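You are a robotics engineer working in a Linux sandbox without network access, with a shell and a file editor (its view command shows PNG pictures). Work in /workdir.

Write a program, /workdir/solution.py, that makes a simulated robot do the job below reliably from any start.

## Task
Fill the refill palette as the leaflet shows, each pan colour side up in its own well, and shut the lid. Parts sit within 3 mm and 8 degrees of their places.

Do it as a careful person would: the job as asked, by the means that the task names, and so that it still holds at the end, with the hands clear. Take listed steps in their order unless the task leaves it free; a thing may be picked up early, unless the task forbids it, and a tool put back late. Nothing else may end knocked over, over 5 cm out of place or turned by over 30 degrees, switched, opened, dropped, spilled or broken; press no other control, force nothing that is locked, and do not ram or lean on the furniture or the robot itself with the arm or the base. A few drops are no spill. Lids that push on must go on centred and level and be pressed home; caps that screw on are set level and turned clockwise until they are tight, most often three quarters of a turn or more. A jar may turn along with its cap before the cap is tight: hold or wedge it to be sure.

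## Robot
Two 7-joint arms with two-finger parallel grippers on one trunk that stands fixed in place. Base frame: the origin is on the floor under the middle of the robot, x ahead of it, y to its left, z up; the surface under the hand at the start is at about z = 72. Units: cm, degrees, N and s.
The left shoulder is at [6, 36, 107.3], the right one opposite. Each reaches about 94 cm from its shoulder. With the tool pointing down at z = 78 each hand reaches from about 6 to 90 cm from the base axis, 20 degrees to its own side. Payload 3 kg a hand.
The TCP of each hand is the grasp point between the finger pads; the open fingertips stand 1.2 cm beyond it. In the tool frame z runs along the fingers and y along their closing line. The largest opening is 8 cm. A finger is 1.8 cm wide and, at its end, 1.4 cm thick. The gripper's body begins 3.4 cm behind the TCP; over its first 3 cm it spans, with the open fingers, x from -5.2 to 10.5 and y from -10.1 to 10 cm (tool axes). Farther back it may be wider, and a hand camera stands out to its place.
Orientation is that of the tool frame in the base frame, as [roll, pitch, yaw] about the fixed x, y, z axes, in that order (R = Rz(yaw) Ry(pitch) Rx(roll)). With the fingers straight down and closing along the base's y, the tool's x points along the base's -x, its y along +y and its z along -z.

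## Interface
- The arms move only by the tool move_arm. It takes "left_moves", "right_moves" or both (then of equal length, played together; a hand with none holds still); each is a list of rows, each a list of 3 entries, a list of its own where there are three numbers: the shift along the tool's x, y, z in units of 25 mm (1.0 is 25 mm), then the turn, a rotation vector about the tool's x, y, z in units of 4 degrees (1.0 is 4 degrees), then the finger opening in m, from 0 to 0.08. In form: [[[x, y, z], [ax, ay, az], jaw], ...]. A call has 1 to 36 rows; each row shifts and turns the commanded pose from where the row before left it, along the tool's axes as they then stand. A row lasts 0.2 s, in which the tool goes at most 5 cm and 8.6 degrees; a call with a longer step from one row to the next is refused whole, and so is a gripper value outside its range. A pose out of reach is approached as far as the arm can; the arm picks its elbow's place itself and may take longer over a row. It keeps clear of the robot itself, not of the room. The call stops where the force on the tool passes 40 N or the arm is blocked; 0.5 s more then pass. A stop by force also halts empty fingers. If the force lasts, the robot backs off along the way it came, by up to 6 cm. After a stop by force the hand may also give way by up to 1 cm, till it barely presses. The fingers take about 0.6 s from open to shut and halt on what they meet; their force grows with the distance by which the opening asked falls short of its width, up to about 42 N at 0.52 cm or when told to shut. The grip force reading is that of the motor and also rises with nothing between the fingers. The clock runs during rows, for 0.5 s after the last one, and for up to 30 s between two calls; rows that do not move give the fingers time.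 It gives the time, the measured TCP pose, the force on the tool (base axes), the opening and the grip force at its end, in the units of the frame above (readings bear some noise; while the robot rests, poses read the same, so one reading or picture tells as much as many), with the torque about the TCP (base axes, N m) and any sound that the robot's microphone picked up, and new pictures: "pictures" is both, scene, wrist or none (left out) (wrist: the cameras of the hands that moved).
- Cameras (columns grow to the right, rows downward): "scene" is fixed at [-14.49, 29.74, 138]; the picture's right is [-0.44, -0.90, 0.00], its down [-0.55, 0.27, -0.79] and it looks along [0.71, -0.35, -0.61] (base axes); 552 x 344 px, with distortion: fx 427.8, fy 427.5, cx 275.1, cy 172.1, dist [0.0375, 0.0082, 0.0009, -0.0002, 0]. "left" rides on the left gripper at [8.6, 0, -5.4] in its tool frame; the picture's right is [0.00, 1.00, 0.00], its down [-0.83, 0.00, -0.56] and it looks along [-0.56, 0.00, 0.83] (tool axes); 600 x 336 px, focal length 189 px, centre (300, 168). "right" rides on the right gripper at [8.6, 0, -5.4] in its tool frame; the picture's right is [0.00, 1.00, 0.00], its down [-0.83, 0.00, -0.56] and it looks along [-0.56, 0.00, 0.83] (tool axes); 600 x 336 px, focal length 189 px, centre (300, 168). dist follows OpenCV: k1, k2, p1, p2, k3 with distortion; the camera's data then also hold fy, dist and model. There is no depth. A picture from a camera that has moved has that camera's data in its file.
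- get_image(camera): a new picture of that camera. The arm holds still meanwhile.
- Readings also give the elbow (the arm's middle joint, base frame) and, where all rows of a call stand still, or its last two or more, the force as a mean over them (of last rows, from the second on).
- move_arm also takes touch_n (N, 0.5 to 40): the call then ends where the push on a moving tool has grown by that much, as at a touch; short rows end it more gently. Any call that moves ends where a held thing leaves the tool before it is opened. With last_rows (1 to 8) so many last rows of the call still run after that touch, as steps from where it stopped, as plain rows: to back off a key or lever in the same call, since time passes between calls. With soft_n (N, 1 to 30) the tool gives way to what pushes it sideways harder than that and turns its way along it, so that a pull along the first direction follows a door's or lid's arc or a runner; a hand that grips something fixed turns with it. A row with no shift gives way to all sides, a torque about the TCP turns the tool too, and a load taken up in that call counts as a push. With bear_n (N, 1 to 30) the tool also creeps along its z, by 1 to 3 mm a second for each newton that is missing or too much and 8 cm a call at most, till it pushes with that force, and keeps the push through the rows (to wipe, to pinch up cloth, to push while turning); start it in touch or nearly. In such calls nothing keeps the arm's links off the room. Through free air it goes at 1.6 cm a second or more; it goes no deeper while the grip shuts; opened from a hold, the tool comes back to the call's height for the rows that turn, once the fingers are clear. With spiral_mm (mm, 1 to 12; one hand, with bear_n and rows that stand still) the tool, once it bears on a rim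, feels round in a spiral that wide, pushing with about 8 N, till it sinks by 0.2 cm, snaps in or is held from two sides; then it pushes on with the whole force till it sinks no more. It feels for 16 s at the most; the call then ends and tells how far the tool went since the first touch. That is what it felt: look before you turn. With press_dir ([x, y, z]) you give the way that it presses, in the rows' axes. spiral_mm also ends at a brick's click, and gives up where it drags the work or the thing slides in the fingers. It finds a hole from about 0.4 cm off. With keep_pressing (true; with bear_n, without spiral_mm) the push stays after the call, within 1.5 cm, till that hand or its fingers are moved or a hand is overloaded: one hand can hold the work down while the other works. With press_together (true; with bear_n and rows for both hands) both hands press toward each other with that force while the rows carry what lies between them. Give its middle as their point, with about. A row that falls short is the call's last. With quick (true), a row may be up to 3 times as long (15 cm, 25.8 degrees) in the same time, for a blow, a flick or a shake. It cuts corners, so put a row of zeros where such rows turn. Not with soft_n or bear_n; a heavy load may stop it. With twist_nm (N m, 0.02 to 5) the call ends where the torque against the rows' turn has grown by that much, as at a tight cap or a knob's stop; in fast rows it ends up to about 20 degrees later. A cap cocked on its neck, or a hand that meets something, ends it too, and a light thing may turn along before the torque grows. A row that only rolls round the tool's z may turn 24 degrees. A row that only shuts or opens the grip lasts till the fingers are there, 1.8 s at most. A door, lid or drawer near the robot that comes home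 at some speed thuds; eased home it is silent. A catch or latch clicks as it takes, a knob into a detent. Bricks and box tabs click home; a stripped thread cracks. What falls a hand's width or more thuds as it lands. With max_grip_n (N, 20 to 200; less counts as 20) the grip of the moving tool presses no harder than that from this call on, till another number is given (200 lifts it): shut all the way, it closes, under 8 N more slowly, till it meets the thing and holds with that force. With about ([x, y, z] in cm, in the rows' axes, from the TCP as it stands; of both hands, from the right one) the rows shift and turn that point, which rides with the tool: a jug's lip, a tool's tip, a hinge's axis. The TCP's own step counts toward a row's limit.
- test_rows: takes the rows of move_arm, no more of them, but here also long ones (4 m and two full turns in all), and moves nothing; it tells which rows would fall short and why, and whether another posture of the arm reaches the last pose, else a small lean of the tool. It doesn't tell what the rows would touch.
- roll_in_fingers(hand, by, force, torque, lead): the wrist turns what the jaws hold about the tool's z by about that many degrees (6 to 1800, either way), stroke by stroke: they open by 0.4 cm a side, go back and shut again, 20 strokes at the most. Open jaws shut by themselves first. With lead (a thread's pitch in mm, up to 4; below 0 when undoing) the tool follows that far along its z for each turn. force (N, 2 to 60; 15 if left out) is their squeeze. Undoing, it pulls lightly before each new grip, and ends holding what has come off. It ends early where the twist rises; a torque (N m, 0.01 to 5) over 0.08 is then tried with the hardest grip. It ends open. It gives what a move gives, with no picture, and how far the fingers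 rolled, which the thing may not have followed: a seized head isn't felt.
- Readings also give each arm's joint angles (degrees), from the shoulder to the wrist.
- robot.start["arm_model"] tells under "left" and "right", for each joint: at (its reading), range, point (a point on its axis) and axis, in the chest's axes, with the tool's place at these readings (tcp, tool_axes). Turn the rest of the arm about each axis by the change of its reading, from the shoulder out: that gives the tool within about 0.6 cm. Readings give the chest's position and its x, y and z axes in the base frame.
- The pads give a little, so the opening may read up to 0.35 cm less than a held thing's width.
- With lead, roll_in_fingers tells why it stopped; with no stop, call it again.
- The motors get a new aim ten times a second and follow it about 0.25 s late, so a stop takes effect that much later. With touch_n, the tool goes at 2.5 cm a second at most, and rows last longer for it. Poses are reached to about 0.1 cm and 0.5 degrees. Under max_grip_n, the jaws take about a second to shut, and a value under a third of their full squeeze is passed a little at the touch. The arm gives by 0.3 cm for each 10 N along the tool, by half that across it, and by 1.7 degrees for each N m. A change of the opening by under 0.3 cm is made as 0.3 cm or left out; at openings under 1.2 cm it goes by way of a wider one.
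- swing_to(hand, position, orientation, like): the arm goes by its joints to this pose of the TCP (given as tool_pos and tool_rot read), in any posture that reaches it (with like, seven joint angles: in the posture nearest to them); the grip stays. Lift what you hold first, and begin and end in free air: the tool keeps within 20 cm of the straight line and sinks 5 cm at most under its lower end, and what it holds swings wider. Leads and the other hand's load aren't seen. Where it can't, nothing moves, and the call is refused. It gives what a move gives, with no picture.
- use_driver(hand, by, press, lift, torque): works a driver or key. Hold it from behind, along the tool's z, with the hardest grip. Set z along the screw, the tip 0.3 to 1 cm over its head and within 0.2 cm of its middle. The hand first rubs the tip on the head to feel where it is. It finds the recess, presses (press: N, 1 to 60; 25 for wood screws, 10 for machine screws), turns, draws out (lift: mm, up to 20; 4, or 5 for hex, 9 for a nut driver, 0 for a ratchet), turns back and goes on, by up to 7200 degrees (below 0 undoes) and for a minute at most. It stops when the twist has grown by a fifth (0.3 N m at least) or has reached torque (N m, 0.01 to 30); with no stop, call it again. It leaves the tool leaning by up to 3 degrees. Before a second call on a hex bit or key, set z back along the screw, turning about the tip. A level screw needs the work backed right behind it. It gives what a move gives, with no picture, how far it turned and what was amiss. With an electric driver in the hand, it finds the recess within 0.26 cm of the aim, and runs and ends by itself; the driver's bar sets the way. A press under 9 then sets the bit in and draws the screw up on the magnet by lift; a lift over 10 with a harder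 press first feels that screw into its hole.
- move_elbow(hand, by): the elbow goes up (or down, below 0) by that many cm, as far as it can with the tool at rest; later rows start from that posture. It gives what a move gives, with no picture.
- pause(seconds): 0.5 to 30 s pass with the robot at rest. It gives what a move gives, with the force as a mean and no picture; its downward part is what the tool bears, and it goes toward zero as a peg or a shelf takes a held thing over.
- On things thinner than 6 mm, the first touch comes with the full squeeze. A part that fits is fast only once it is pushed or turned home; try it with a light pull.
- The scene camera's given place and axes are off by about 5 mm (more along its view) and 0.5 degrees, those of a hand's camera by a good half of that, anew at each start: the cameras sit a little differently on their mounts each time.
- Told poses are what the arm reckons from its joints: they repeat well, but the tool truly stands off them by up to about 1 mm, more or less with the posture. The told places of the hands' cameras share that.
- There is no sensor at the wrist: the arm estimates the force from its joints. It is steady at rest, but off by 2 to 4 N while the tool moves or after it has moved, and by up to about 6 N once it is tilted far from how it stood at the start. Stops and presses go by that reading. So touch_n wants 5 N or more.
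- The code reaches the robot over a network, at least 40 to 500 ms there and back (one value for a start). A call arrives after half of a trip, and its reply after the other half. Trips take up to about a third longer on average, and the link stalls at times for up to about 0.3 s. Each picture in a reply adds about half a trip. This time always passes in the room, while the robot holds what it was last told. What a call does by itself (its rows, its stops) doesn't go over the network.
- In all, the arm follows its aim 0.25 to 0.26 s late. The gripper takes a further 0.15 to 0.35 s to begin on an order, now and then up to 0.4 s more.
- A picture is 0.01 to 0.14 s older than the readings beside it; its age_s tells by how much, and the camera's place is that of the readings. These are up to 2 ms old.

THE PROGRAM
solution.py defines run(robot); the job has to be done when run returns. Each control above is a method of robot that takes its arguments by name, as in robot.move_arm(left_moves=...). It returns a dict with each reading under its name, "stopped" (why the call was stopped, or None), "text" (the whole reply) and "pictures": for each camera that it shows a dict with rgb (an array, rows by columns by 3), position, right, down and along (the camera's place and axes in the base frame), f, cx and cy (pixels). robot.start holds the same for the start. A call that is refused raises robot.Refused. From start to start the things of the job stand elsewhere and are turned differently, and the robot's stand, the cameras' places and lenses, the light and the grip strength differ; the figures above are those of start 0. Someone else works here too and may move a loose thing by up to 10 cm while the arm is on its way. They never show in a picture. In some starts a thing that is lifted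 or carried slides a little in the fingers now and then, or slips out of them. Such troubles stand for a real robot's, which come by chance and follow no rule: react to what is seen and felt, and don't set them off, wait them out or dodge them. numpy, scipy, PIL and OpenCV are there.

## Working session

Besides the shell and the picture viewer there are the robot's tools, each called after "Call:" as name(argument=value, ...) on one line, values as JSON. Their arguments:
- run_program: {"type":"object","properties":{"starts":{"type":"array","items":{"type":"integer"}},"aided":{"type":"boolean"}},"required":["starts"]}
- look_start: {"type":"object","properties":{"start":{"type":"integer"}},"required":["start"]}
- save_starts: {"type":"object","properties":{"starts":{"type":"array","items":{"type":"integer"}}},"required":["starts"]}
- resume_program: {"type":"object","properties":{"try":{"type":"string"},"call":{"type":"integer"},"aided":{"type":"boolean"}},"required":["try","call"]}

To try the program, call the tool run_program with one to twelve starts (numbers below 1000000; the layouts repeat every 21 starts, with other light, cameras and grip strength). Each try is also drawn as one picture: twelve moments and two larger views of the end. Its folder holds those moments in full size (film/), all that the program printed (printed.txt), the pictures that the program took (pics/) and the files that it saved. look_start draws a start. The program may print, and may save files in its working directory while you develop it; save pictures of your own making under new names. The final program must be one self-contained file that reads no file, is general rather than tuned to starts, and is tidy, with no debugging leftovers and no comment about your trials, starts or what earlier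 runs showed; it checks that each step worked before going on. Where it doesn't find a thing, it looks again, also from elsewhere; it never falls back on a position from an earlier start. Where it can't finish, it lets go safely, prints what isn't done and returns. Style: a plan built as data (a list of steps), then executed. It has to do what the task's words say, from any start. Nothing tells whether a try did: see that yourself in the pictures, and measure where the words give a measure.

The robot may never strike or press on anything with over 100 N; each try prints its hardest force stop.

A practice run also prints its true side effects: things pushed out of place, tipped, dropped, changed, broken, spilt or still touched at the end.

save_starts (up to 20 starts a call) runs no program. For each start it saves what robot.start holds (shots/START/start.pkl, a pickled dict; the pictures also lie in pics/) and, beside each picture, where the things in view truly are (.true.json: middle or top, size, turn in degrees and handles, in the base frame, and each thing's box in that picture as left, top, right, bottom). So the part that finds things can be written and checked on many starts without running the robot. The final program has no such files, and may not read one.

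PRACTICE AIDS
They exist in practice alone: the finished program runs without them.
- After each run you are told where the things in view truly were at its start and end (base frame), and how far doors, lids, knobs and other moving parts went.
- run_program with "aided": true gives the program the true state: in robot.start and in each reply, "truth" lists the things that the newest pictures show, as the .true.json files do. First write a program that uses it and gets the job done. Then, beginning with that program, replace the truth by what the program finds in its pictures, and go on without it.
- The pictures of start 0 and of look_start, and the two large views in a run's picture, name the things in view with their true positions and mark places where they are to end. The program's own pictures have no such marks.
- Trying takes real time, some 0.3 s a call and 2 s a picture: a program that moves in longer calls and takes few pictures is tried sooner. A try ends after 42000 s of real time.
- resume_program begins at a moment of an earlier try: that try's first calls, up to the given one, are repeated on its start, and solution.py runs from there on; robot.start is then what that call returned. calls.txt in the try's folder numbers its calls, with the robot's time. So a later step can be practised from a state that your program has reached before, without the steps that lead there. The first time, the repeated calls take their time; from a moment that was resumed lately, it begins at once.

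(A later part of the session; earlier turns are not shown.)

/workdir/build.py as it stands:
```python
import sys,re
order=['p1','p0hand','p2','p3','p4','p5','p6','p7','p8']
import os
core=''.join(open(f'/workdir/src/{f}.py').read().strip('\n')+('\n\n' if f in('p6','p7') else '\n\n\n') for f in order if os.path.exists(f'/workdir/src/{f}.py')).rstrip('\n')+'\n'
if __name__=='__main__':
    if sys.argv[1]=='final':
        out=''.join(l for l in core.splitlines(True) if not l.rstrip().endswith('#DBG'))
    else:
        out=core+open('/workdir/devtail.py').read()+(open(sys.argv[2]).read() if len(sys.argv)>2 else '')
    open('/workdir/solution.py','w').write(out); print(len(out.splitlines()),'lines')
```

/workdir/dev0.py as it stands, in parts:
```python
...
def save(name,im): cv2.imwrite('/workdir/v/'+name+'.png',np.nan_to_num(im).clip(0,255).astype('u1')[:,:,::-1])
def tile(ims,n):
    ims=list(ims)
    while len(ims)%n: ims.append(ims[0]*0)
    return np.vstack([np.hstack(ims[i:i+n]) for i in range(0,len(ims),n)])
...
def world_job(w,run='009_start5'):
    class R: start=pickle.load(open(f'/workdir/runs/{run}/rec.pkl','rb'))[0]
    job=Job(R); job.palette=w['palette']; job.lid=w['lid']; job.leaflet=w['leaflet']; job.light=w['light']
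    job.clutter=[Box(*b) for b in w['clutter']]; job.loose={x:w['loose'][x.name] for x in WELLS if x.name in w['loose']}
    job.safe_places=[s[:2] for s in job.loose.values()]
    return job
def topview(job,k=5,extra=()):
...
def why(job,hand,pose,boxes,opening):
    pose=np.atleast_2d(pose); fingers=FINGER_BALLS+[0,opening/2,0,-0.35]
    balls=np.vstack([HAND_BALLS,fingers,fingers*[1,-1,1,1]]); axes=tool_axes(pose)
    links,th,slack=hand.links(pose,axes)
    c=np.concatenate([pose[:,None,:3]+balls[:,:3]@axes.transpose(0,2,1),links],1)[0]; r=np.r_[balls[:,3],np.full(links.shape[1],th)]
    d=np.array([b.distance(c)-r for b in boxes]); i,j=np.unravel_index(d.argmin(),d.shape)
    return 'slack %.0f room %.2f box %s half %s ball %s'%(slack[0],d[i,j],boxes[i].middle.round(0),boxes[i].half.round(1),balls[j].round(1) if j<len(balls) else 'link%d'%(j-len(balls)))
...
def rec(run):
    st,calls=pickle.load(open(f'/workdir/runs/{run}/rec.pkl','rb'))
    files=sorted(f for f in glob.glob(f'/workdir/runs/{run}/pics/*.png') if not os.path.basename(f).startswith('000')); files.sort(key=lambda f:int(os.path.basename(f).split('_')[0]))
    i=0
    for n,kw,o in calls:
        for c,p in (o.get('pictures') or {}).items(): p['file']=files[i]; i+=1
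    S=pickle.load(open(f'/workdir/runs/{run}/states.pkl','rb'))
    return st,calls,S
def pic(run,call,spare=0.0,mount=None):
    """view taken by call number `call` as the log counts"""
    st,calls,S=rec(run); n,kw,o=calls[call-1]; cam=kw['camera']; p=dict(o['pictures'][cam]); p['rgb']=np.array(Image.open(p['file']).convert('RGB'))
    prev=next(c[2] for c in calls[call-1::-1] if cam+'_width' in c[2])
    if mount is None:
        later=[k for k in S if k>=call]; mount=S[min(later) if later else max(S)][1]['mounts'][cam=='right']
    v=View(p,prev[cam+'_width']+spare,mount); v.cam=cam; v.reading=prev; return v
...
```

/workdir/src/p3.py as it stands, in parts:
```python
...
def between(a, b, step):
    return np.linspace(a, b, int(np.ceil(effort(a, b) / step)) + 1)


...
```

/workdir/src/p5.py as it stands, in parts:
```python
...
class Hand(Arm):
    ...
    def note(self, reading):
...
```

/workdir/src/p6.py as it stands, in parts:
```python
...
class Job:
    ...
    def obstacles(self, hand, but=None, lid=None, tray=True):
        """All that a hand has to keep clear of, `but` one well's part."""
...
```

Call:
run_program(starts=[18,7], aided=true)

```text
start 18: the program ran to its end; ended at 319 s after 138 calls; force stops 1, the hardest at 40 N; side effects: none; picture: runs/012_start18/film.png
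truly, at the start (base frame, cm): refill palette middle [53.3, -8.5, 72.6], turned 177.0 degrees; white eyeshadow pan middle [79.7, 7.2, 72.5], turned -32.0 degrees; yellow eyeshadow pan middle [82.9, 14.9, 72.5], turned -131.0 degrees; orange eyeshadow pan middle [70.5, 10.7, 72.5], turned -93.0 degrees; red eyeshadow pan middle [83.1, -1.2, 72.5], turned 19.0 degrees; pink eyeshadow pan middle [58.7, 18.9, 72.5], turned 99.0 degrees; brown eyeshadow pan middle [62.5, 9.0, 72.5], turned 103.0 degrees; green eyeshadow pan middle [61.0, 14.0, 72.5], turned 156.0 degrees; teal eyeshadow pan middle [72.6, 5.0, 72.5], turned -180.0 degrees; blue eyeshadow pan middle [75.5, -17.4, 72.5], turned -95.0 degrees; purple eyeshadow pan middle [53.0, 14.5, 72.5], turned -82.0 degrees; grey eyeshadow pan middle [85.2, 9.3, 72.5], turned 80.0 degrees; black eyeshadow pan middle [67.2, 16.2, 72.5], turned 157.0 degrees; highlighter pan middle [52.5, 8.2, 72.5], turned 138.0 degrees; rose blush pan middle [34.5, -0.3, 72.5], turned -66.0 degrees; peach blush pan middle [25.0, 0.4, 72.5], turned 113.0 degrees
truly, at the end (base frame, cm): refill palette middle [53.5, -8.6, 72.6], turned 177.0 degrees; white eyeshadow pan middle [63.6, -14.3, 73.2], turned -93.0 degrees; yellow eyeshadow pan middle [59.4, -14.1, 73.2], turned -93.0 degrees; orange eyeshadow pan middle [70.5, 10.7, 72.5], turned -93.0 degrees; red eyeshadow pan middle [83.1, -1.2, 72.5], turned 19.0 degrees; pink eyeshadow pan middle [58.7, 18.9, 72.5], turned 99.0 degrees; brown eyeshadow pan middle [62.5, 9.0, 72.5], turned 103.0 degrees; green eyeshadow pan middle [61.0, 14.0, 72.5], turned 156.0 degrees; teal eyeshadow pan middle [72.6, 5.0, 72.5], turned -180.0 degrees; blue eyeshadow pan middle [75.5, -17.4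, 72.5], turned -95.0 degrees; purple eyeshadow pan middle [53.0, 14.5, 72.5], turned -82.0 degrees; grey eyeshadow pan middle [85.2, 9.3, 72.5], turned 80.0 degrees; black eyeshadow pan middle [67.2, 16.2, 72.5], turned 157.0 degrees; highlighter pan middle [52.5, 8.2, 72.5], turned 138.0 degrees; rose blush pan middle [34.5, -0.3, 72.5], turned -66.0 degrees; peach blush pan middle [25.0, 0.4, 72.5], turned 113.0 degrees
Not done: set the yellow pan into its well (no hand can get at the yellow pan).
Not done: set the orange pan into its well (no hand can get at the yellow pan).
Not done: open (the lid is not to be seen).
Not done: shut (no hand gets a view of it).
138 calls; slips 1 troubles 16 ['stops so far: 1, the hardest at 40 N']

start 7: the program ran to its end; ended at 442 s after 166 calls; force stops 0; side effects: none; picture: runs/012_start7/film.png
truly, at the start (base frame, cm): refill palette middle [58.2, 14.5, 72.6], turned -40.0 degrees; white eyeshadow pan middle [69.0, 25.5, 72.5], turned 162.0 degrees; yellow eyeshadow pan middle [82.1, 31.0, 72.5], turned 154.0 degrees; orange eyeshadow pan middle [53.7, -6.8, 72.5], turned 86.0 degrees; red eyeshadow pan middle [89.2, 41.1, 72.5], turned 2.0 degrees; pink eyeshadow pan middle [82.5, 10.2, 72.5], turned 146.0 degrees; brown eyeshadow pan middle [85.4, 21.5, 72.5], turned 132.0 degrees; green eyeshadow pan middle [75.8, 28.3, 72.5], turned 40.0 degrees; teal eyeshadow pan middle [79.5, 22.3, 72.5], turned 83.0 degrees; blue eyeshadow pan middle [80.4, 15.5, 72.5], turned 97.0 degrees; purple eyeshadow pan middle [77.5, 5.8, 72.5], turned -126.0 degrees; grey eyeshadow pan middle [74.4, 46.5, 72.5], turned -116.0 degrees; black eyeshadow pan middle [72.0, 31.2, 72.5], turned -10.0 degrees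; highlighter pan middle [37.0, -0.7, 72.5], turned -91.0 degrees; rose blush pan middle [68.8, -4.1, 72.5], turned -21.0 degrees; peach blush pan middle [46.2, 6.1, 72.5], turned 42.0 degrees
truly, at the end (base frame, cm): refill palette middle [58.2, 14.5, 72.6], turned -40.0 degrees; white eyeshadow pan middle [72.0, 40.0, 72.5], turned 160.0 degrees; yellow eyeshadow pan middle [82.1, 31.0, 72.5], turned 154.0 degrees; orange eyeshadow pan middle [60.0, 19.8, 73.2], turned 140.0 degrees; red eyeshadow pan middle [89.2, 41.1, 72.5], turned 2.0 degrees; pink eyeshadow pan middle [82.5, 10.3, 72.5], turned 150.0 degrees; brown eyeshadow pan middle [85.4, 21.5, 72.5], turned 132.0 degrees; green eyeshadow pan middle [75.8, 28.3, 72.5], turned 40.0 degrees; teal eyeshadow pan middle [79.5, 22.3, 72.5], turned 83.0 degrees; blue eyeshadow pan middle [80.4, 15.5, 72.5], turned 97.0 degrees; purple eyeshadow pan middle [77.5, 5.8, 72.5], turned -126.0 degrees; grey eyeshadow pan middle [74.4, 46.5, 72.5], turned -116.0 degrees; black eyeshadow pan middle [72.0, 31.2, 72.5], turned -10.0 degrees; highlighter pan middle [37.0, -0.7, 72.5], turned -91.0 degrees; rose blush pan middle [68.8, -4.1, 72.5], turned -21.0 degrees; peach blush pan middle [46.2, 6.1, 72.5], turned 42.0 degrees
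Not done: set the white pan into its well (the left hand finds no way).
Not done: set the yellow pan into its well (the left hand finds no way).
Not done: open (the lid is not to be seen).
Not done: shut (no hand gets a view of it).
166 calls; slips 0 troubles 17 []
```

```bash
cd /workdir && ./lg 012_start18 0 200 'elbow|swung|STEP|TROUBLE|SLIP|candid|FOUND|sits|down|held|PUSH|lid|calibrate|TOUCH|stopped|real' | cut -c1-200
```

```text
[0] STEP raise the hands
[3] elbow [-1. -11.7 -7.8 -3.9 -0. 3.9 7.8 11.7] [1 0 2 7 1 0 0 0] [1.84 1.89 1.31 0.66 2.23 3.78 5.01 5.83] 3 [-13.34 -0.43 12.59 -0.02 2.81 0.09 -2.21]
swung [0.02 -0.05 0.05 0. 0.1] [0.04 0.03 -0.09 -0.18 -0.01 0.11 0.01] None 6.90
[5] STEP find the palette and its parts
[15] elbow [4. -11.7 -7.8 -3.9 -0. 3.9 7.8 11.7] [6 9 9 9 9 6 3 1] [1.31 0.92 0.62 0.3 0.69 1.3 1.88 2.37] 3 [31.88 -0.48 -32.51 1.56 16.51 -3.64 -11.19]
swung [-0.01 0.03 0.04 -0.16 -0.1] [-2.38 -0.02 2.41 0.04 -0.51 0.14 0.19] None 26.80
[20] lid 0.84 0.06 113.00
[24] elbow [-5.4 -11.7 -7.8 -3.9 0. 3.9 7.8 11.7] [8 1 5 9 9 9 9 9] [1.03 1.55 1.23 0.9 0.59 0.28 0.56 0.86] 5 [-13.58 -0.36 14.68 0.1 -14.54 -0.3 9.]
swung [-0.05 0.01 0.03 -0.1 0.1] [-0.82 0.16 0.92 0.1 -1.16 0.1 0.7] None 54.60
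[29] calibrate left (([53.34, -8.49, 72.65, 176.74]), ([0.07, 0.05, 0.15, -0.22, 0.26, 0.12]))
[29] lid 0.93 0.05 111.50
[29] STEP calibrate the right hand's camera
[31] elbow [-11. -11.7 -7.8 -3.9 -0. 3.9 7.8 11.7] [9 9 10 12 13 15 16 16] [3.24 3.32 2.83 2.3 1.76 1.2 0.66 0.87] 6 [-28.36 -1.19 30.64 0.35 -28.97 -1.11 18.]
swung [0. 0.05 -0.04 -0.2 0.] [0.66 0.29 -0.74 -0.05 0.67 0.21 -0.6] None 80.50
[35] elbow [9. -11.7 -7.8 -3.9 0. 3.9 7.8 11.7] [3 11 11 11 11 11 4 1] [1.54 0.87 0.57 0.27 0.54 0.98 1.42 1.84] 3 [30.22 -1.67 -28.54 0.49 25.99 -1.33 -18.01]
swung [0.07 0.04 0.03 0. 0.1] [-0.42 0.37 0.34 -0.29 -0.19 0.63 0.11] None 91.20
[42] calibrate right (([53.3 , -8.51, 72.65, 176.63]), ([0.08, -0. , -0.3 , 0.38, 0.15, 0.06]))
[42] STEP set the white pan into its well
[50] held [-0.25 0.01 0.82 -89.86] [0.03 -0.03 -0.11 -0.14 -0.] None
[51] elbow [3.2 -11.7 -7.8 -3.9 -0. 3.9 7.8 11.7] [10 14 14 14 14 9 5 1] [1.23 0.85 0.56 0.7 0.99 1.28 1.58 1.87] 2 [8.02 0.24 -12.14 -0.2 14.94 0.54 -6.73]
swung [0.02 0.03 0. -0. -0.1] [-0.62 0.06 0.74 0. -1.14 -0.04 0.53] None 123.60
[54] held now [-0.24 0.05 0.82 -0.47] [0.01 0.05 -0. -0.47]
[56] play left 6 [63.25 -13.88 74.49 86.4 -8.] err [-0.01 -0. 0.3 -0.31 0.] 2.51 [0.9, 0.1, -0.6] stopped in row 6 (left hand): the force on the tool passed its limit at 40 N (the readings a
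[56] down [-0.01 -0. 0.05 -0.31 0.] (0, 0)
[59] sits white pan (([0.02, 0.03, 0.]), -0.5534882317565462)
[59] STEP set the yellow pan into its well
[64] held [-0.29 -0. 0.95 -89.96] [-0.02 0.01 0.01 -0.04 0.2] None
[66] SLIP yellow pan [66.39 -4.75 78.1 102.61 -8.2] stopped in row 12 (left hand): the held thing left the tool 149.70
[66] TROUBLE set the yellow pan into its well the part slipped out
[68] elbow [0.8 -11.7 -7.8 -3.9 -0. 3.9 7.8 11.7] [12 13 13 13 13 9 5 1] [1. 0.86 0.56 0.65 0.94 1.24 1.54 1.84] 2 [8.17 0.4 -11.04 -0.1 10.86 0.33 -5.47]
swung [-0.05 0.04 -0.03 0.1 -0.1] [-1.37 -0.2 1.74 0.3 -1.66 -0.13 0.87] None 152.80
[71] elbow [5.9 -11.7 -7.8 -3.9 0. 3.9 7.8 11.7] [8 10 10 10 10 10 6 1] [1.08 0.86 0.56 0.33 0.62 0.92 1.23 1.53] 3 [10.49 -0.36 -13.32 0.1 12.92 -0.32 -6.92]
swung [0.02 0.03 -0.02 0.1 -0.1] [-1.99 0.16 2.42 -0. -2.32 0.12 1.22] None 158.00
[74] candidate [69.09 -2.65 73. 20.] 0.58 0.29 [69.09 -2.61 72.78 17.78] 6.34 0.78
[74] FOUND yellow pan (([69.09, -2.61, 72.78, 17.78]), 6.335315970846827)
[82] held [-0.28 0.02 1.03 0.09] [0.02 0.02 0.09 -0.09 0.] None
[85] held now [-0.17 0.01 1.01 -0.24] [0.11 0.01 -0.02 -0.24]
[87] down [-0.03 0.03 -0.01 0.11 0.1] (0, 0)
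[90] sits yellow pan (([-0.31, -0.05, 0.]), 0.24540629175891127)
[94] elbow [-0.6 -11.7 -7.8 -3.9 0. 3.9 7.8 11.7] [14 1 6 10 14 19 23 26] [1.82 2.72 2.41 2.09 1.77 1.46 1.15 0.86] 7 [-12.66 1.08 16.99 -0.27 -15. 0.89 7.67]
swung [0. 0.02 -0.01 0.1 0.2] [-0.54 0.32 0.81 -0.03 -1.1 0.31 0.63] None 194.20
[97] candidate [59.62 -13.87 73.65 0.] 0.53 0.42 [59.5 -14.07 73.45 -3.97] 13.32 0.67
[97] candidate [59.32 -14.02 74.15 0.] 0.47 0.38 [59.5 -14.07 73.45 -4.32] 12.98 0.67
[97] candidate [59.62 -14.02 73. 0.] 0.47 0.40 [59.5 -14.07 73.45 -4.42] 13.47 0.66
[97] candidate [59.32 -13.87 74.65 0.] 0.34 0.38 [59.5 -14.07 73.46 -3.99] 12.70 0.68
[97] FOUND yellow pan (([59.5 , -14.07, 73.46, -3.99]), 12.70213936911586)
[97] TROUBLE set the yellow pan into its well no hand can get at the yellow pan
[97] TROUBLE set the yellow pan into its well no hand can get at the yellow pan
[97] TROUBLE set the yellow pan into its well no hand can get at the yellow pan
[97] TROUBLE set the yellow pan into its well no hand can get at the yellow pan
[97] TROUBLE set the yellow pan into its well no hand can get at the yellow pan
[97] TROUBLE set the yellow pan into its well no hand can get at the yellow pan
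[97] STEP set the orange pan into its well
[97] TROUBLE set the orange pan into its well no hand can get at the yellow pan
[97] TROUBLE set the orange pan into its well no hand can get at the yellow pan
[97] TROUBLE set the orange pan into its well no hand can get at the yellow pan
[97] TROUBLE set the orange pan into its well no hand can get at the yellow pan
[97] TROUBLE set the orange pan into its well no hand can get at the yellow pan
[97] TROUBLE set the orange pan into its well no hand can get at the yellow pan
[97] TROUBLE set the orange pan into its well no hand can get at the yellow pan
[97] STEP tip
[97] PUSH 112.04 55.00 right 7.11 [52.31 -26.13 85.98 116.69 0.] [53.22 -10.38 86.17 116.69 0.]
[97] elbow [-9.8 -11.7 -7.8 -3.9 0. 3.9 7.8 11.7] [10 10 11 12 13 14 16 16] [2.82 3.03 2.6 2.16 1.71 1.25 0.79 0.86] 6 [-19.01 -0.66 24.88 0.17 -21.74 -0.57 11.4]
swung [0.01 0.01 0.02 -0.2 -0.1] [0.51 0.26 -0.68 -0.07 0.34 0.27 -0.3] None 209.80
[99] elbow [-11. -11.7 -7.8 -3.9 0. 3.9 7.8 11.7] [1 1 13 13 13 0 0 0] [1.12 1.16 0.92 0.7 0.96 1.38 1.81 2.24] 3 [6.87 0.57 -5.06 0.1 -4.09 -0.48 4.45]
swung [0. 0.02 -0.01 0.1 -0.] [0.13 0.03 -0.14 -0. -0.11 0.08 -0.05] None 215.00
[110] elbow [5.2 -11.7 -7.8 -3.9 0. 3.9 7.8 11.7] [13 21 21 21 21 15 9 2] [1.35 0.87 0.57 0.56 0.89 1.23 1.61 2.] 3 [15.69 -0.37 -16.93 0.09 13.34 -0.29 -8.43]
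swung [0.02 -0.02 -0.02 0.1 0.] [-1.29 0.17 1.43 -0.09 -0.94 -0.01 0.63] None 243.50
[113] lid 0.94 0.01 55.00
[113] lid now 54.79
[113] STEP open
[113] PUSH 54.79 112.90 left 3.32 [53.55 -4.58 85.18 86.69 -0.] [52.6 -21.06 86.71 86.69 0.]
[123] lid 0.13 0.01 116.00
[123] TROUBLE open the lid is not to be seen
[123] STEP shut
[123] PUSH 112.90 0.00 right 7.26 [52.29 -26.34 85.86 116.69 0.] [53.6 -3.77 75.25 116.69 -0.]
[123] elbow [13.4 -11.7 -7.8 -3.9 0. 3.9 7.8 11.7] [24 13 15 19 26 26 26 26] [1.01 2.31 1.86 1.37 0.85 0.31 0.55 0.84] 5 [14.37 -2.54 -15.37 0.68 14.64 -2.14 -9.14]
swung [0.04 0.04 0. -0. 0.1] [0.13 0.14 -0.13 0.12 0.06 -0.16 -0.06] None 275.10
[130] play right 40 [53.47 -3.9 75.83 116.7 -0.1] err [-0.13 -0.13 0.58 0.01 -0.1] 0.00 [-2.1, -2.0, 4.7] stopped in row 4 (right hand): the force on the tool changed by as much as was asked
[131] play right 19 [53.52 -3.8 75.35 116.7 0.1] err [-0.08 -0.03 1.3 0.01 0.1] 0.00 [0.3, 0.3, 0.4] stopped in row 14 (right hand): the force on the tool changed by as much as was asked; th
stopped in row 14 (right hand): the force on the tool changed by as much as was asked; the commanded pose now lies on the row's line, as far along as the tool got
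[132] play right 14 [53.49 -3.81 75.35 116.7 0.1] err [-0.11 -0.04 1.3 0.01 0.1] 0.00 [-1.5, -0.9, 2.6] stopped in row 13 (right hand): the force on the tool changed by as much as was asked;
stopped in row 13 (right hand): the force on the tool changed by as much as was asked; the commanded pose now lies on the row's line, as far along as the tool got
[134] TROUBLE shut no hand gets a view of it
[134] STEP take the hands away
[134] elbow [3.5 -11.7 -7.8 -3.9 -0. 3.9 7.8 11.7] [9 6 7 7 8 9 12 9] [2.45 5.89 5.14 4.27 3.32 2.36 1.41 1.04] 6 [-8.65 0.83 8.17 -0.28 -8.62 0.75 5.9]
swung [0.02 -0.02 -0.03 -0.1 -0.1] [2.35 -0.13 -2.17 -0.02 2.22 -0.15 -1.5] None 312.70
[136] elbow [-4.8 -11.7 -7.8 -3.9 -0. 3.9 7.8 11.7] [0 4 2 0 0 0 0 0] [1.51 0.85 1.1 1.64 2.17 2.71 3.24 3.76] 1 [-8.49 -0.79 7.76 -0.14 5.69 0.61 -5.03]
swung [0.03 0.02 0.03 0. 0.] [0.49 0.09 -0.46 -0.06 -0.39 -0.01 0.33] None 317.40
[138] real 267.12 cpu 42.37
```

View /workdir/runs/012_start18/film.png

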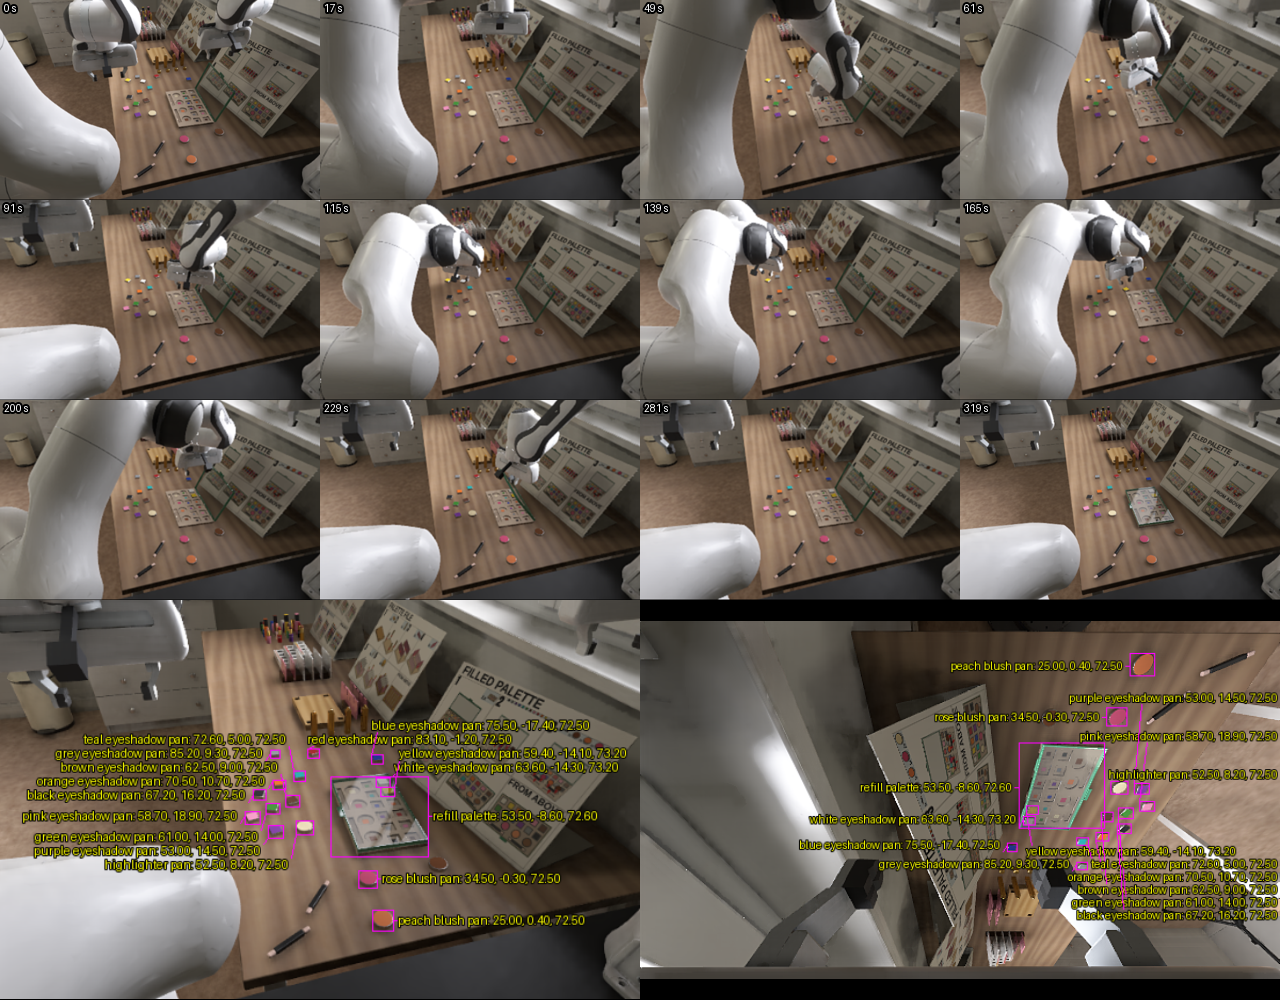

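```bash
cd /workdir && ./lg 012_start18 54 60; ./lg 012_start18 85 91; ./lg 012_start18 126 134 | grep -v way | cut -c1-170; python - <<'E'
from dev0 import *
st,calls,S=rec('012_start18')
for c in (56,130,131,132): print(c,[l for l in calls[c-1][2]['text'].splitlines() if not l.startswith(('left_','right_','chest','time'))], [k for k in calls[c-1][2] if not k.startswith(('left','right','chest'))])
print([ (c+1,kw) for c,(n,kw,o) in enumerate(calls) if n=='get_image'][-8:])
print(calls[89][2].get('truth')[:3])
save('a',tile([pic('012_start18',c).rgb for c in (85,90,[c+1 for c,x in enumerate(calls) if x[0]=='get_image'][-2],123)],2))
E
cat runs/012_start18/printed.txt | tail -3; ./lg 012_start7 0 200 'STEP|TROUBLE|SEAT|STAGE|DROP|candid|FOUND|sits|down|held now|PUSH|lid|TOUCH|stopped|real' | cut -c1-200 | uniq
```

```text
[54] fit square [63.25 -14.25 77.44 86.33] [0.01 -0.05] -0.47 [1. 1. 1. 0.67] 0.04
[54] held now [-0.24 0.05 0.82 -0.47] [0.01 0.05 -0. -0.47]
[54] palette [53.33 -8.46 72.66 176.71] [0.04 0.05 0.01 0.08] 11 13 True 0.17
[55] play left 3 [63.28 -13.88 75.27 86.8 -8.] err [0.02 -0. 0.03 0.09 0.] 2.51 [0.5, 0.2, 0.5] t 129.70 sw 6.91 ey 17.09 twist 2.64 
[56] play left 6 [63.25 -13.88 74.49 86.4 -8.] err [-0.01 -0. 0.3 -0.31 0.] 2.51 [0.9, 0.1, -0.6] stopped in row 6 (left hand): the force on the tool passed its limit at 40 N (the readings a
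[56] down [-0.01 -0. 0.05 -0.31 0.] (0, 0)
[57] jaws 2.90 2.91 0.00 None [63.26 -13.9 74.5 86.3 -8.]
[58] play left 4 [63.29 -13.84 78.2 86.4 -8.] err [0.03 0.06 0. 0.1 -0.] 2.91 [-0.1, 1.4, -2.5] t 134.90 sw 6.96 ey 17.59 twist 2.69 
[59] fit square [63.25 -14.27 73.65 176.16] [0.02 0.03] -0.55 [0.92 0.42 1. 1.] 0.01
[59] sits white pan (([0.02, 0.03, 0.]), -0.5534882317565462)
[59] STEP set the yellow pan into its well
[59] SEAT yellow pan left G-8,0.4 [82.59 15.31 73.89 140. -8.] [59.2 -13.6 74.54 86.71 -8.] 9.59
[59] way [[82.6, 15.3, 77.6, 140.0, -8.0]]
[60] play left 13 [82.56 15.28 77.58 139.99 -8.1] err [-0.03 -0.03 -0.01 -0.01 -0.1] 3.71 [1.2, -1.4, -1.8] t 139.00 sw -2.93 ey 27.21 twist -2.63 
[85] fit square [59.18 -13.93 77.26 86.31] [0.11 -0.01] -0.24 [1. 1. 0.25 1.] -0.01
[85] held now [-0.17 0.01 1.01 -0.24] [0.11 0.01 -0.02 -0.24]
[85] palette [53.33 -8.47 72.66 176.69] [-0.01 -0.02 0.01 -0.02] 13 14 True 0.42
[86] play left 3 [59.16 -13.61 75.43 86.8 -8.1] err [-0.03 0.04 -0.01 0.11 0.1] 2.51 [-0.1, 1.2, 0.1] t 180.90 sw -7.21 ey 13.50 twist -8.61 
[87] play left 6 [59.16 -13.62 74.63 86.8 -8.1] err [-0.03 0.03 0.24 0.11 0.1] 2.51 [-0.7, 1.3, 2.1] t 182.90 sw -7.14 ey 13.39 twist -8.54 
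[87] down [-0.03 0.03 -0.01 0.11 0.1] (0, 0)
[88] jaws 2.90 2.92 1.10 None [59.27 -13.65 74.51 86.81 -8.1]
[89] play left 4 [59.13 -13.63 78.14 86.8 -8.1] err [-0.14 0.02 -0.07 -0.01 0.] 2.91 [-0.8, 1.1, -2.5] t 186.10 sw -8.08 ey 13.80 twist -8.89 
[90] fit square [59.48 -13.99 73.65 176.93] [-0.31 -0.05] 0.25 [1. 1. 1. 1.] -0.04
[90] sits yellow pan (([-0.31, -0.05, 0.]), 0.24540629175891127)
[90] way [[59.2, -13.6, 87.2, 90.0, 0.0]]
[91] play left 4 [59.21 -13.53 87.21 89.8 -0.3] err [0.04 0.06 -0.01 -0.2 -0.3] 8.00 [0.2, -1.1, -3.1] t 188.20 sw -11.18 ey 14.20 twist -7.30 
[126] play right 13 [52.12 -26.23 89.39 116.6 0.1] err [-0.17 0.11 -0.17 -0.09 0.1] 0.00 [2.1, -0.2, 0.1] t 284.50 sw 1.95 ey -34.91 twist 2.52 
[127] jaws 0.00 0.00 0.00 None [52.11 -26.25 89.41 116.7 0.1]
[128] play right 4 [52.39 -26.3 85.83 116.7 0.2] err [0.1 0.04 -0.03 0.01 0.2] 0.00 [0.1, -0.4, -0.2] t 287.70 sw 3.76 ey -35.41 twist 5.75 
[130] play right 40 [53.47 -3.9 75.83 116.7 -0.1] err [-0.13 -0.13 0.58 0.01 -0.1] 0.00 [-2.1, -2.0, 4.7] stopped in row 4 (right hand): the force on the tool changed by 
[131] play right 19 [53.52 -3.8 75.35 116.7 0.1] err [-0.08 -0.03 1.3 0.01 0.1] 0.00 [0.3, 0.3, 0.4] stopped in row 14 (right hand): the force on the tool changed by as m
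[131] 0, -0.01, 107.3]
[132] play right 14 [53.49 -3.81 75.35 116.7 0.1] err [-0.11 -0.04 1.3 0.01 0.1] 0.00 [-1.5, -0.9, 2.6] stopped in row 13 (right hand): the force on the tool changed by a
[132] osition: [-0.0, -0.01, 107.3]
[133] play right 1 [53.49 -3.81 75.35 116.7 0.1] err [0. 0. 0. 0. 0.] 0.00 [-1.6, -0.8, 2.8] t 309.70 sw 3.63 ey -23.50 twist 5.82 
[134] play right 5 [53.43 -3.87 79.96 116.8 0.1] err [-0.06 -0.06 -0.09 0.1 -0.] 0.00 [1.1, 0.9, -1.3] t 311.50 sw 3.51 ey -24.70 twist 5.02 
[134] TROUBLE shut no hand gets a view of it
[134] elbow [3.5 -11.7 -7.8 -3.9 -0. 3.9 7.8 11.7] [9 6 7 7 8 9 12 9] [2.45 5.89 5.14 4.27 3.32 2.36 1.41 1.04] 6 [-8.65 0.83 8.17 -0.28 -8.62 0.75 5.9]
56 ["left joints allow a turn about the tool's z of: [170.0, -190.0]", 'stops so far: 1, the hardest at 40 N', 'stopped in row 6 (left hand): the force on the tool passed its limit at 40 N (the readings are from after the stop); the commanded pose is now the measured one'] ['stopped', 'text', 'time_s', 'stops so far', 'stopped in row 6 (left hand)', 'truth', 'pictures']
130 ["right joints allow a turn about the tool's z of: [60.0, -350.0]", 'stops so far: 1, the hardest at 40 N', "stopped in row 4 (right hand): the force on the tool changed by as much as was asked; the commanded pose now lies on the row's line, as far along as the tool got"] ['stopped', 'text', 'time_s', 'stops so far', 'stopped in row 4 (right hand)', 'truth', 'pictures']
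131 ["right joints allow a turn about the tool's z of: [60.0, -350.0]", 'heard: click', 'stops so far: 1, the hardest at 40 N', "stopped in row 14 (right hand): the force on the tool changed by as much as was asked; the commanded pose now lies on the row's line, as far along as the tool got"] ['stopped', 'text', 'time_s', 'heard', 'stops so far', 'stopped in row 14 (right hand)', 'truth', 'pictures']
132 ["right joints allow a turn about the tool's z of: [60.0, -350.0]", 'stops so far: 1, the hardest at 40 N', "stopped in row 13 (right hand): the force on the tool changed by as much as was asked; the commanded pose now lies on the row's line, as far along as the tool got"] ['stopped', 'text', 'time_s', 'stops so far', 'stopped in row 13 (right hand)', 'truth', 'pictures']
[(90, {'camera': 'left'}), (92, {'camera': 'left'}), (94, {'camera': 'left'}), (97, {'camera': 'left'}), (110, {'camera': 'left'}), (113, {'camera': 'left'}), (121, {'camera': 'left'}), (123, {'camera': 'left'})]
[{'name': 'refill palette', 'centre': [53.6, -8.6, 72.6], 'size': [25.6, 15.2, 1.2], 'yaw': 177.0, 'tilt': 0, 'foot_top_z': [72.0, 73.1]}, {'name': 'white eyeshadow pan', 'centre': [63.6, -14.3, 73.2], 'size': [2.6, 2.6, 1.0], 'yaw': -93.0, 'tilt': 0, 'foot_top_z': [72.7, 73.7]}, {'name': 'yellow eyeshadow pan', 'centre': [59.4, -14.1, 73.2], 'size': [2.6, 2.6, 1.0], 'yaw': -93.0, 'tilt': 0, 'foot_top_z': [72.7, 73.7]}]
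Not done: open (the lid is not to be seen).
Not done: shut (no hand gets a view of it).
138 calls; slips 1 troubles 16 ['stops so far: 1, the hardest at 40 N']
[0] STEP raise the hands
[7] STEP find the palette and its parts
[22] lid 0.62 0.02 111.50
[33] lid 0.93 0.02 112.00
[33] STEP calibrate the right hand's camera
[49] STEP set the white pan into its well
[49] PUSH 112.00 55.00 left 6.00 [69.15 27.6 85.98 50.33 0.] [59.08 15.46 86.17 50.33 0.]
[64] lid 0.83 0.02 54.50
[64] lid now 54.60
[64] STAGE white pan left G0,0 0 [69.1 25.55 73.48 70. 0.] [72. 40. 73.48 70. 0.] 16.21
[73] play left 6 [72. 39.98 73.51 69.9 -0.2] err [0. -0.02 0.33 -0.1 -0.2] 2.55 [-1.1, -1.4, 0.6] stopped in row 6 (left hand): the force on the tool changed by as much as was asked; the com
[75] STAGE pink pan left G-10,0 0 [82.45 10.25 73.62 150. -10.] [62. -6. 73.62 170. -10.] 20.63
[81] TROUBLE set the white pan into its well the left hand finds no way
[86] PUSH 54.60 112.00 left 3.32 [55.72 11.42 85.15 50.33 -0.] [66.15 23.99 86.81 50.33 0.]
[96] lid 0.02 0.00 64.00
[96] TROUBLE set the white pan into its well the lid is not to be seen
[96] SEAT white pan left G-8,0.4 [71.86 39.6 73.89 249.9 -8.] [53.41 24.68 74.54 230.33 -8.] 11.47
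[96] TROUBLE set the white pan into its well the left hand finds no way
[96] SEAT white pan left G-8,0.4 [71.62 40.11 73.89 159.9 -8.] [53.41 24.68 74.54 230.33 -8.] 12.32
[96] TROUBLE set the white pan into its well the left hand finds no way
[96] SEAT white pan left G-8,0.4 [72.13 40.35 73.89 69.9 -8.] [53.41 24.68 74.54 230.33 -8.] 13.82
[96] TROUBLE set the white pan into its well the left hand finds no way
[96] SEAT white pan left G-8,0.4 [71.86 39.6 73.89 249.9 -8.] [53.41 24.68 74.54 230.33 -8.] 19.47
[96] TROUBLE set the white pan into its well the left hand finds no way
[96] SEAT white pan left G-8,0.4 [71.62 40.11 73.89 159.9 -8.] [53.41 24.68 74.54 230.33 -8.] 20.32
[96] TROUBLE set the white pan into its well the left hand finds no way
[96] STEP set the yellow pan into its well
[96] SEAT yellow pan left G-4,0.4 [81.95 30.6 73.84 240. -4.] [56.57 22.07 74.49 230.33 -4.] 9.78
[96] TROUBLE set the yellow pan into its well the left hand finds no way
[96] SEAT yellow pan left G-8,0.4 [81.8 31.15 73.89 150. -8.] [56.57 22.07 74.54 230.33 -8.] 10.18
[96] TROUBLE set the yellow pan into its well the left hand finds no way
[96] SEAT yellow pan left G-4,0.4 [82.35 31.3 73.84 60. -4.] [56.57 22.07 74.49 230.33 -4.] 13.32
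[96] TROUBLE set the yellow pan into its well the left hand finds no way
[96] SEAT yellow pan left G0,0.4 [81.8 31.15 73.78 150. 0.] [56.57 22.07 74.43 230.33 0.] 14.42
[96] TROUBLE set the yellow pan into its well the left hand finds no way
[96] SEAT yellow pan left G-4,0.4 [81.95 30.6 73.84 240. -4.] [56.57 22.07 74.49 230.33 -4.] 17.78
[96] TROUBLE set the yellow pan into its well the left hand finds no way
[96] SEAT yellow pan left G-4,0.4 [82.35 31.3 73.84 60. -4.] [56.57 22.07 74.49 230.33 -4.] 21.32
[96] TROUBLE set the yellow pan into its well the left hand finds no way
[96] SEAT yellow pan left G0,0.4 [81.8 31.15 73.78 150. 0.] [56.57 22.07 74.43 230.33 0.] 22.42
[96] TROUBLE set the yellow pan into its well the left hand finds no way
[96] STEP set the orange pan into its well
[96] SEAT orange pan left G-8,0.4 [53.4 -6.85 73.89 180. -8.] [59.72 19.45 74.54 230.33 -8.] 9.55
[104] DROP orange pan [-1.89 4.87 5.64]
[104] TROUBLE set the orange pan into its well the part slipped out
[110] candidate [59.14 15.65 74.15 40.] 0.51 0.21 [59.17 15.56 74.08 41.18] 13.69 0.63
[110] candidate [59.29 15.65 73.65 40.] 0.44 0.21 [59.17 15.56 74.08 41.17] 13.47 0.64
[110] candidate [58.99 15.8 74.65 40.] 0.44 0.21 [59.14 15.53 74.07 39.57] 13.21 0.63
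[110] candidate [59.29 15.2 73. 50.] 0.41 0.19 [59.17 15.59 74.12 40.89] 13.88 0.63
[110] FOUND orange pan (([59.17, 15.59, 74.12, 40.89]), 13.879846350392897)
[110] STAGE orange pan left G0,0 0 [59.17 15.59 74.72 220.89 0.] [54. 2. 73.6 220.89 0.] 20.19
[120] play left 6 [54.07 2.03 73.5 221. -0.1] err [0.07 0.03 0.2 0.11 -0.1] 2.55 [0.0, -1.3, 1.9] stopped in row 6 (left hand): the force on the tool changed by as much as was asked; the com
[122] SEAT orange pan left G-8,0.4 [53.8 1.8 73.89 221. -8.] [59.72 19.45 74.54 230.33 -8.] 8.87
[130] held now [-0.2 -0.05 0.96 -0.67] [0.08 -0.05 -0.01 -0.67]
[133] play left 6 [59.8 19.57 74.56 230.3 -8.3] err [0. 0.04 0.24 0.44 0.] 2.50 [-2.0, 1.2, 0.5] stopped in row 6 (left hand): the force on the tool changed by as much as was asked; the comm
[133] down [0. 0.04 -0.01 0.44 0.] (0, 0)
[136] sits orange pan (([-0.04, 0.04, 0.]), 0.6243196858217743)
[136] STEP tip
[136] PUSH 112.00 55.00 left 3.00 [69.29 27.57 85.98 49.86 0.] [59.12 15.52 86.17 49.86 0.]
[146] lid 0.87 0.02 55.00
[146] lid now 54.91
[146] STEP open
[146] PUSH 54.91 112.00 left 3.31 [55.78 11.55 85.19 49.86 -0.] [66.26 23.98 86.81 49.86 0.]
[156] lid 0.02 0.00 64.00
[156] TROUBLE open the lid is not to be seen
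[156] STEP shut
[156] PUSH 112.00 0.00 left 3.00 [69.29 27.57 85.98 49.86 0.] [54.86 10.46 75.25 49.86 -0.]
[162] play left 15 [54.86 10.41 75.31 49.8 0.] err [0. -0.05 1.26 -0.06 0.] 0.00 [-1.3, 0.8, 2.0] stopped in row 8 (left hand): the force on the tool changed by as much as was asked; the com
stopped in row 8 (left hand): the force on the tool changed by as much as was asked; the commanded pose now lies on the row's line, as far along as the tool got
[163] play left 13 [54.85 10.43 75.31 49.9 -0.] err [-0.01 -0.03 1.26 0.04 -0.] 0.00 [-1.2, 1.9, 3.4] stopped in row 13 (left hand): the force on the tool changed by as much as was asked; th
stopped in row 13 (left hand): the force on the tool changed by as much as was asked; the commanded pose now lies on the row's line, as far along as the tool got
[165] TROUBLE shut no hand gets a view of it
[165] STEP take the hands away
[166] real 439.19 cpu 146.15
```

View /workdir/v/a.png

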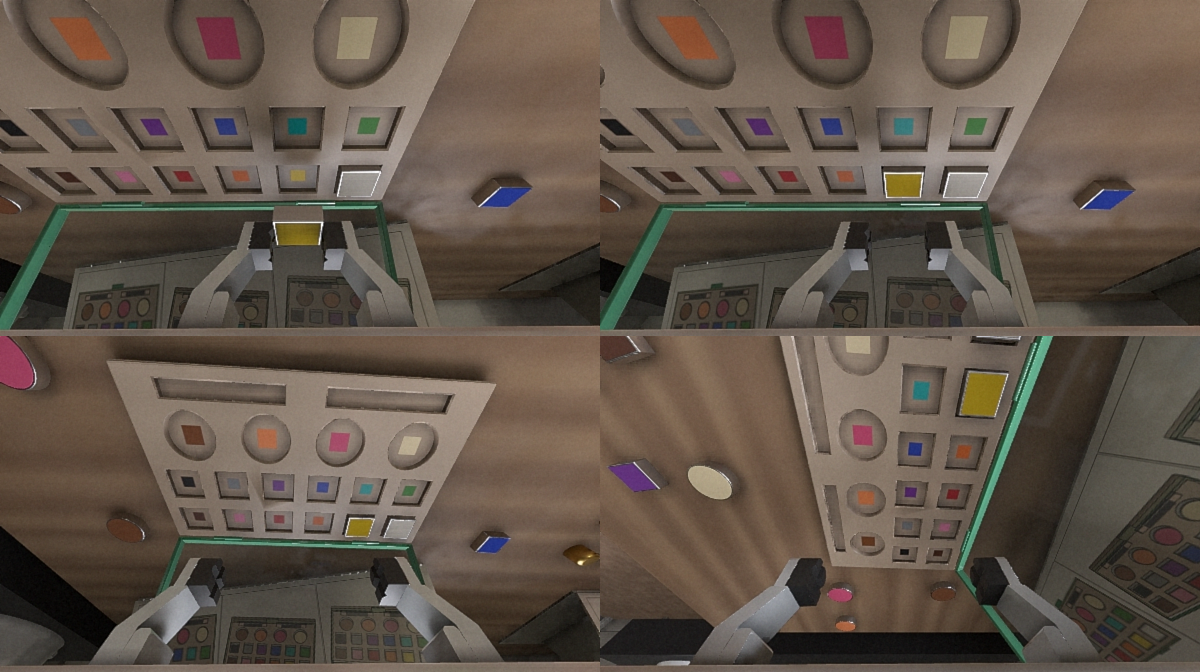

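```bash
cd /workdir && ./lg 012_start7 76 96 'way|play' | cut -c1-150 | head -24; python - <<'E'
from dev0 import *
st,calls,S=rec('012_start7')
k=96; job=world_job(S[k][1],'012_start7'); hand=job.hands[0]
hand.note(next(c[2] for c in calls[95::-1] if 'left_width' in c[2])); print(hand.pose)
B=job.obstacles(hand)
for p in (hand.pose,np.array([81.95,30.6,77.54,240,-4]),np.array([82.35,31.3,77.54,60,-4])): print(why(job,hand,p,B,8.0),'|',why(job,hand,p,B,3.7))
for p in between(hand.pose,np.array([81.95,30.6,92,240,-4]),4): print(p,why(job,hand,p,B,8.0))
save('a',topview(job,7))
E
```

```text
[76] play left 15 [82.46 10.21 77.23 150. -9.7] err [0.01 -0.04 -0.09 0. 0.3] 3.75 [-0.6, -0.1, 2.1] t 192.20 sw 4.45 ey 26.61 twist 1.85 
[78] play left 4 [82.55 10.2 74.6 145.92 -10.1] err [0.05 -0. -0.02 0.08 -0.1] 3.75 [0.0, -1.0, 0.3] t 194.20 sw 5.66 ey 26.81 twist 2.14 
[79] play left 4 [82.51 10.22 73.7 145.92 -10.1] err [0.01 0.02 0.08 0.08 -0.1] 3.75 [-0.4, -1.6, 0.8] t 195.80 sw 5.73 ey 26.71 twist 2.16 
[81] play left 4 [82.54 10.29 77.26 146.03 -9.7] err [0.04 0.09 -0.06 0.19 0.3] 2.55 [0.8, -2.5, 0.9] t 199.70 sw 5.88 ey 27.00 twist 2.13 
[81] TROUBLE set the white pan into its well the left hand finds no way
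[81] way [[82.4, 10.2, 77.3, 150.0, -10.0]]
[82] play left 2 [82.45 10.16 77.34 149.62 -10.3] err [0. -0.09 0.02 -0.38 -0.3] 2.55 [0.1, -0.5, 1.6] t 210.60 sw 4.62 ey 26.70 twist 1.91 
[83] play left 3 [82.42 10.24 74.64 150.12 -10.2] err [-0.03 -0.01 0.02 0.12 -0.2] 2.55 [-0.4, -0.9, 3.2] t 212.40 sw 4.58 ey 26.60 twist 1.81 
[84] play left 6 [82.54 10.26 73.67 150.12 -10.] err [0.09 0.01 0.35 0.12 0.] 2.55 [1.3, -0.3, 6.1] t 214.40 sw 4.64 ey 26.51 twist 1.71 
[86] play left 4 [82.43 10.3 76.99 150.12 -10.] err [-0.1 0.03 -0.39 0. 0.] 3.75 [-0.2, 1.0, 1.0] t 218.30 sw 4.55 ey 26.71 twist 1.89 
[86] way [[73.3, 9.7, 89.6, 131.6, -6.1], [55.7, 11.4, 88.8, 50.3, 0.0]]
[87] play left 20 [55.77 11.49 88.97 50.3 -0.2] err [0.05 0.07 0.12 -0.03 -0.2] 0.00 [-1.0, -0.7, 2.2] t 224.50 sw 8.73 ey 32.70 twist 9.70 
[89] play left 4 [55.68 11.34 85.19 50.3 -0.2] err [-0.04 -0.08 0.04 -0.03 -0.2] 0.00 [-0.8, -0.6, 1.8] t 227.70 sw 9.98 ey 32.39 twist 12.44 
[90] play left 22 [66.18 24.03 86.84 50.3 0.3] err [0.03 0.04 0.03 -0.03 0.3] 0.00 [-1.4, -1.9, 0.1] t 235.30 sw 10.54 ey 36.80 twist 10.65 
[91] play left 1 [65.56 23.25 86.9 50.3 0.4] err [0.02 -0.01 0.06 0. 0.1] 0.00 [-0.9, -1.4, 2.4] t 236.30 sw 10.39 ey 36.50 twist 10.72 
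[92] play left 5 [65.57 23.32 91.57 50.3 0.3] err [0.01 0.07 -0.03 -0. -0.1] 0.00 [-0.6, -0.8, -0.2] t 238.10 sw 9.43 ey 36.40 twist 8.91 
[92] way [[57.3, 13.5, 82.6, 45.0, 0.0]]
[93] play left 6 [57.3 13.47 82.64 44.8 0.] err [-0.02 -0.06 0.04 -0.2 0.] 8.00 [-1.0, 0.9, 2.8] t 240.10 sw 10.92 ey 33.20 twist 14.50 
[94] way [[59.1, 13.5, 82.6, 135.0, 0.0]]
[95] play left 14 [59.17 13.49 82.6 135.1 -0.1] err [0.02 -0.04 0. 0.1 -0.1] 8.00 [-0.8, -0.8, 2.7] t 244.10 sw 3.47 ey 29.31 twist 4.33 
[96] TROUBLE set the white pan into its well the left hand finds no way
[96] TROUBLE set the white pan into its well the left hand finds no way
[96] TROUBLE set the white pan into its well the left hand finds no way
[96] TROUBLE set the white pan into its well the left hand finds no way
[ 59.17  13.49  82.6  135.1   -0.1 ]
slack 32 room 2.91 box [67. 25. 87.] half [12.8  0.2  0.4] ball [ 1.2  9.3 -4.3  1. ] | slack 32 room 2.91 box [67. 25. 87.] half [12.8  0.2  0.4] ball [ 1.2  9.3 -4.3  1. ]
slack 32 room 2.93 box [65. 23. 80.] half [12.8  7.6  0.1] ball [ 9.4  0.4 -6.3  1.9] | slack 32 room 2.93 box [65. 23. 80.] half [12.8  7.6  0.1] ball [ 9.4  0.4 -6.3  1.9]
slack 20 room 3.22 box [96. 31. 84.] half [1.  1.2 1.3] ball [ 1.2  9.3 -7.7  1. ] | slack 20 room 3.22 box [96. 31. 84.] half [1.  1.2 1.3] ball [ 1.2  9.3 -7.7  1. ]
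[ 59.17  13.49  82.6  135.1   -0.1 ] slack 32 room 2.91 box [67. 25. 87.] half [12.8  0.2  0.4] ball [ 1.2  9.3 -4.3  1. ]
[ 60.92  14.81  83.32 143.17  -0.4 ] slack 33 room 0.96 box [67. 25. 87.] half [12.8  0.2  0.4] ball [-1.2  9.3 -4.3  1. ]
[ 62.67  16.12  84.05 151.24  -0.7 ] slack 34 room -0.41 box [67. 25. 87.] half [1.7 0.4 0.3] ball [-1.2  9.3 -4.3  1. ]
[ 64.43  17.44  84.77 159.31  -1.  ] slack 36 room 0.20 box [67. 25. 87.] half [1.7 0.4 0.3] ball [ 0.   8.2 -5.5  2.1]
[ 66.18  18.75  85.49 167.38  -1.3 ] slack 38 room -0.33 box [67. 25. 87.] half [12.8  0.2  0.4] ball [ 0.   5.  -1.4  0.6]
[ 67.93  20.07  86.22 175.45  -1.6 ] slack 39 room -0.49 box [67. 25. 87.] half [1.7 0.4 0.3] ball [ 0.   5.  -1.4  0.6]
[ 69.68  21.39  86.94 183.52  -1.9 ] slack 41 room 0.96 box [67. 25. 87.] half [1.7 0.4 0.3] ball [ 0.6  4.4 -0.8  0. ]
[ 71.44  22.7   87.66 191.58  -2.2 ] slack 43 room 0.63 box [67. 25. 87.] half [12.8  0.2  0.4] ball [-0.6 -4.4  0.8  0. ]
[ 73.19  24.02  88.38 199.65  -2.5 ] slack 45 room 0.46 box [67. 25. 87.] half [12.8  0.2  0.4] ball [ 0.6 -5.1  0.8  0. ]
[ 74.94  25.34  89.11 207.72  -2.8 ] slack 48 room 2.82 box [65. 23. 80.] half [12.8  7.6  0.1] ball [ 0.6 -5.1  0.8  0. ]
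[ 76.69  26.65  89.83 215.79  -3.1 ] slack 51 room 5.66 box [65. 23. 80.] half [12.8  7.6  0.1] ball [ 0.6 -5.1  0.8  0. ]
[ 78.45  27.97  90.55 223.86  -3.4 ] slack 54 room 7.15 box [67. 25. 87.] half [12.8  0.2  0.4] ball [ 9.4 -0.4 -6.3  1.9]
[ 80.2   29.28  91.28 231.93  -3.7 ] slack 50 room 8.09 box [67. 25. 87.] half [12.8  0.2  0.4] ball [ 9.4  0.4 -6.3  1.9]
[ 81.95  30.6   92.   240.    -4.  ] slack 36 room 9.43 box [67. 25. 87.] half [12.8  0.2  0.4] ball [ 9.4  0.4 -6.3  1.9]
```

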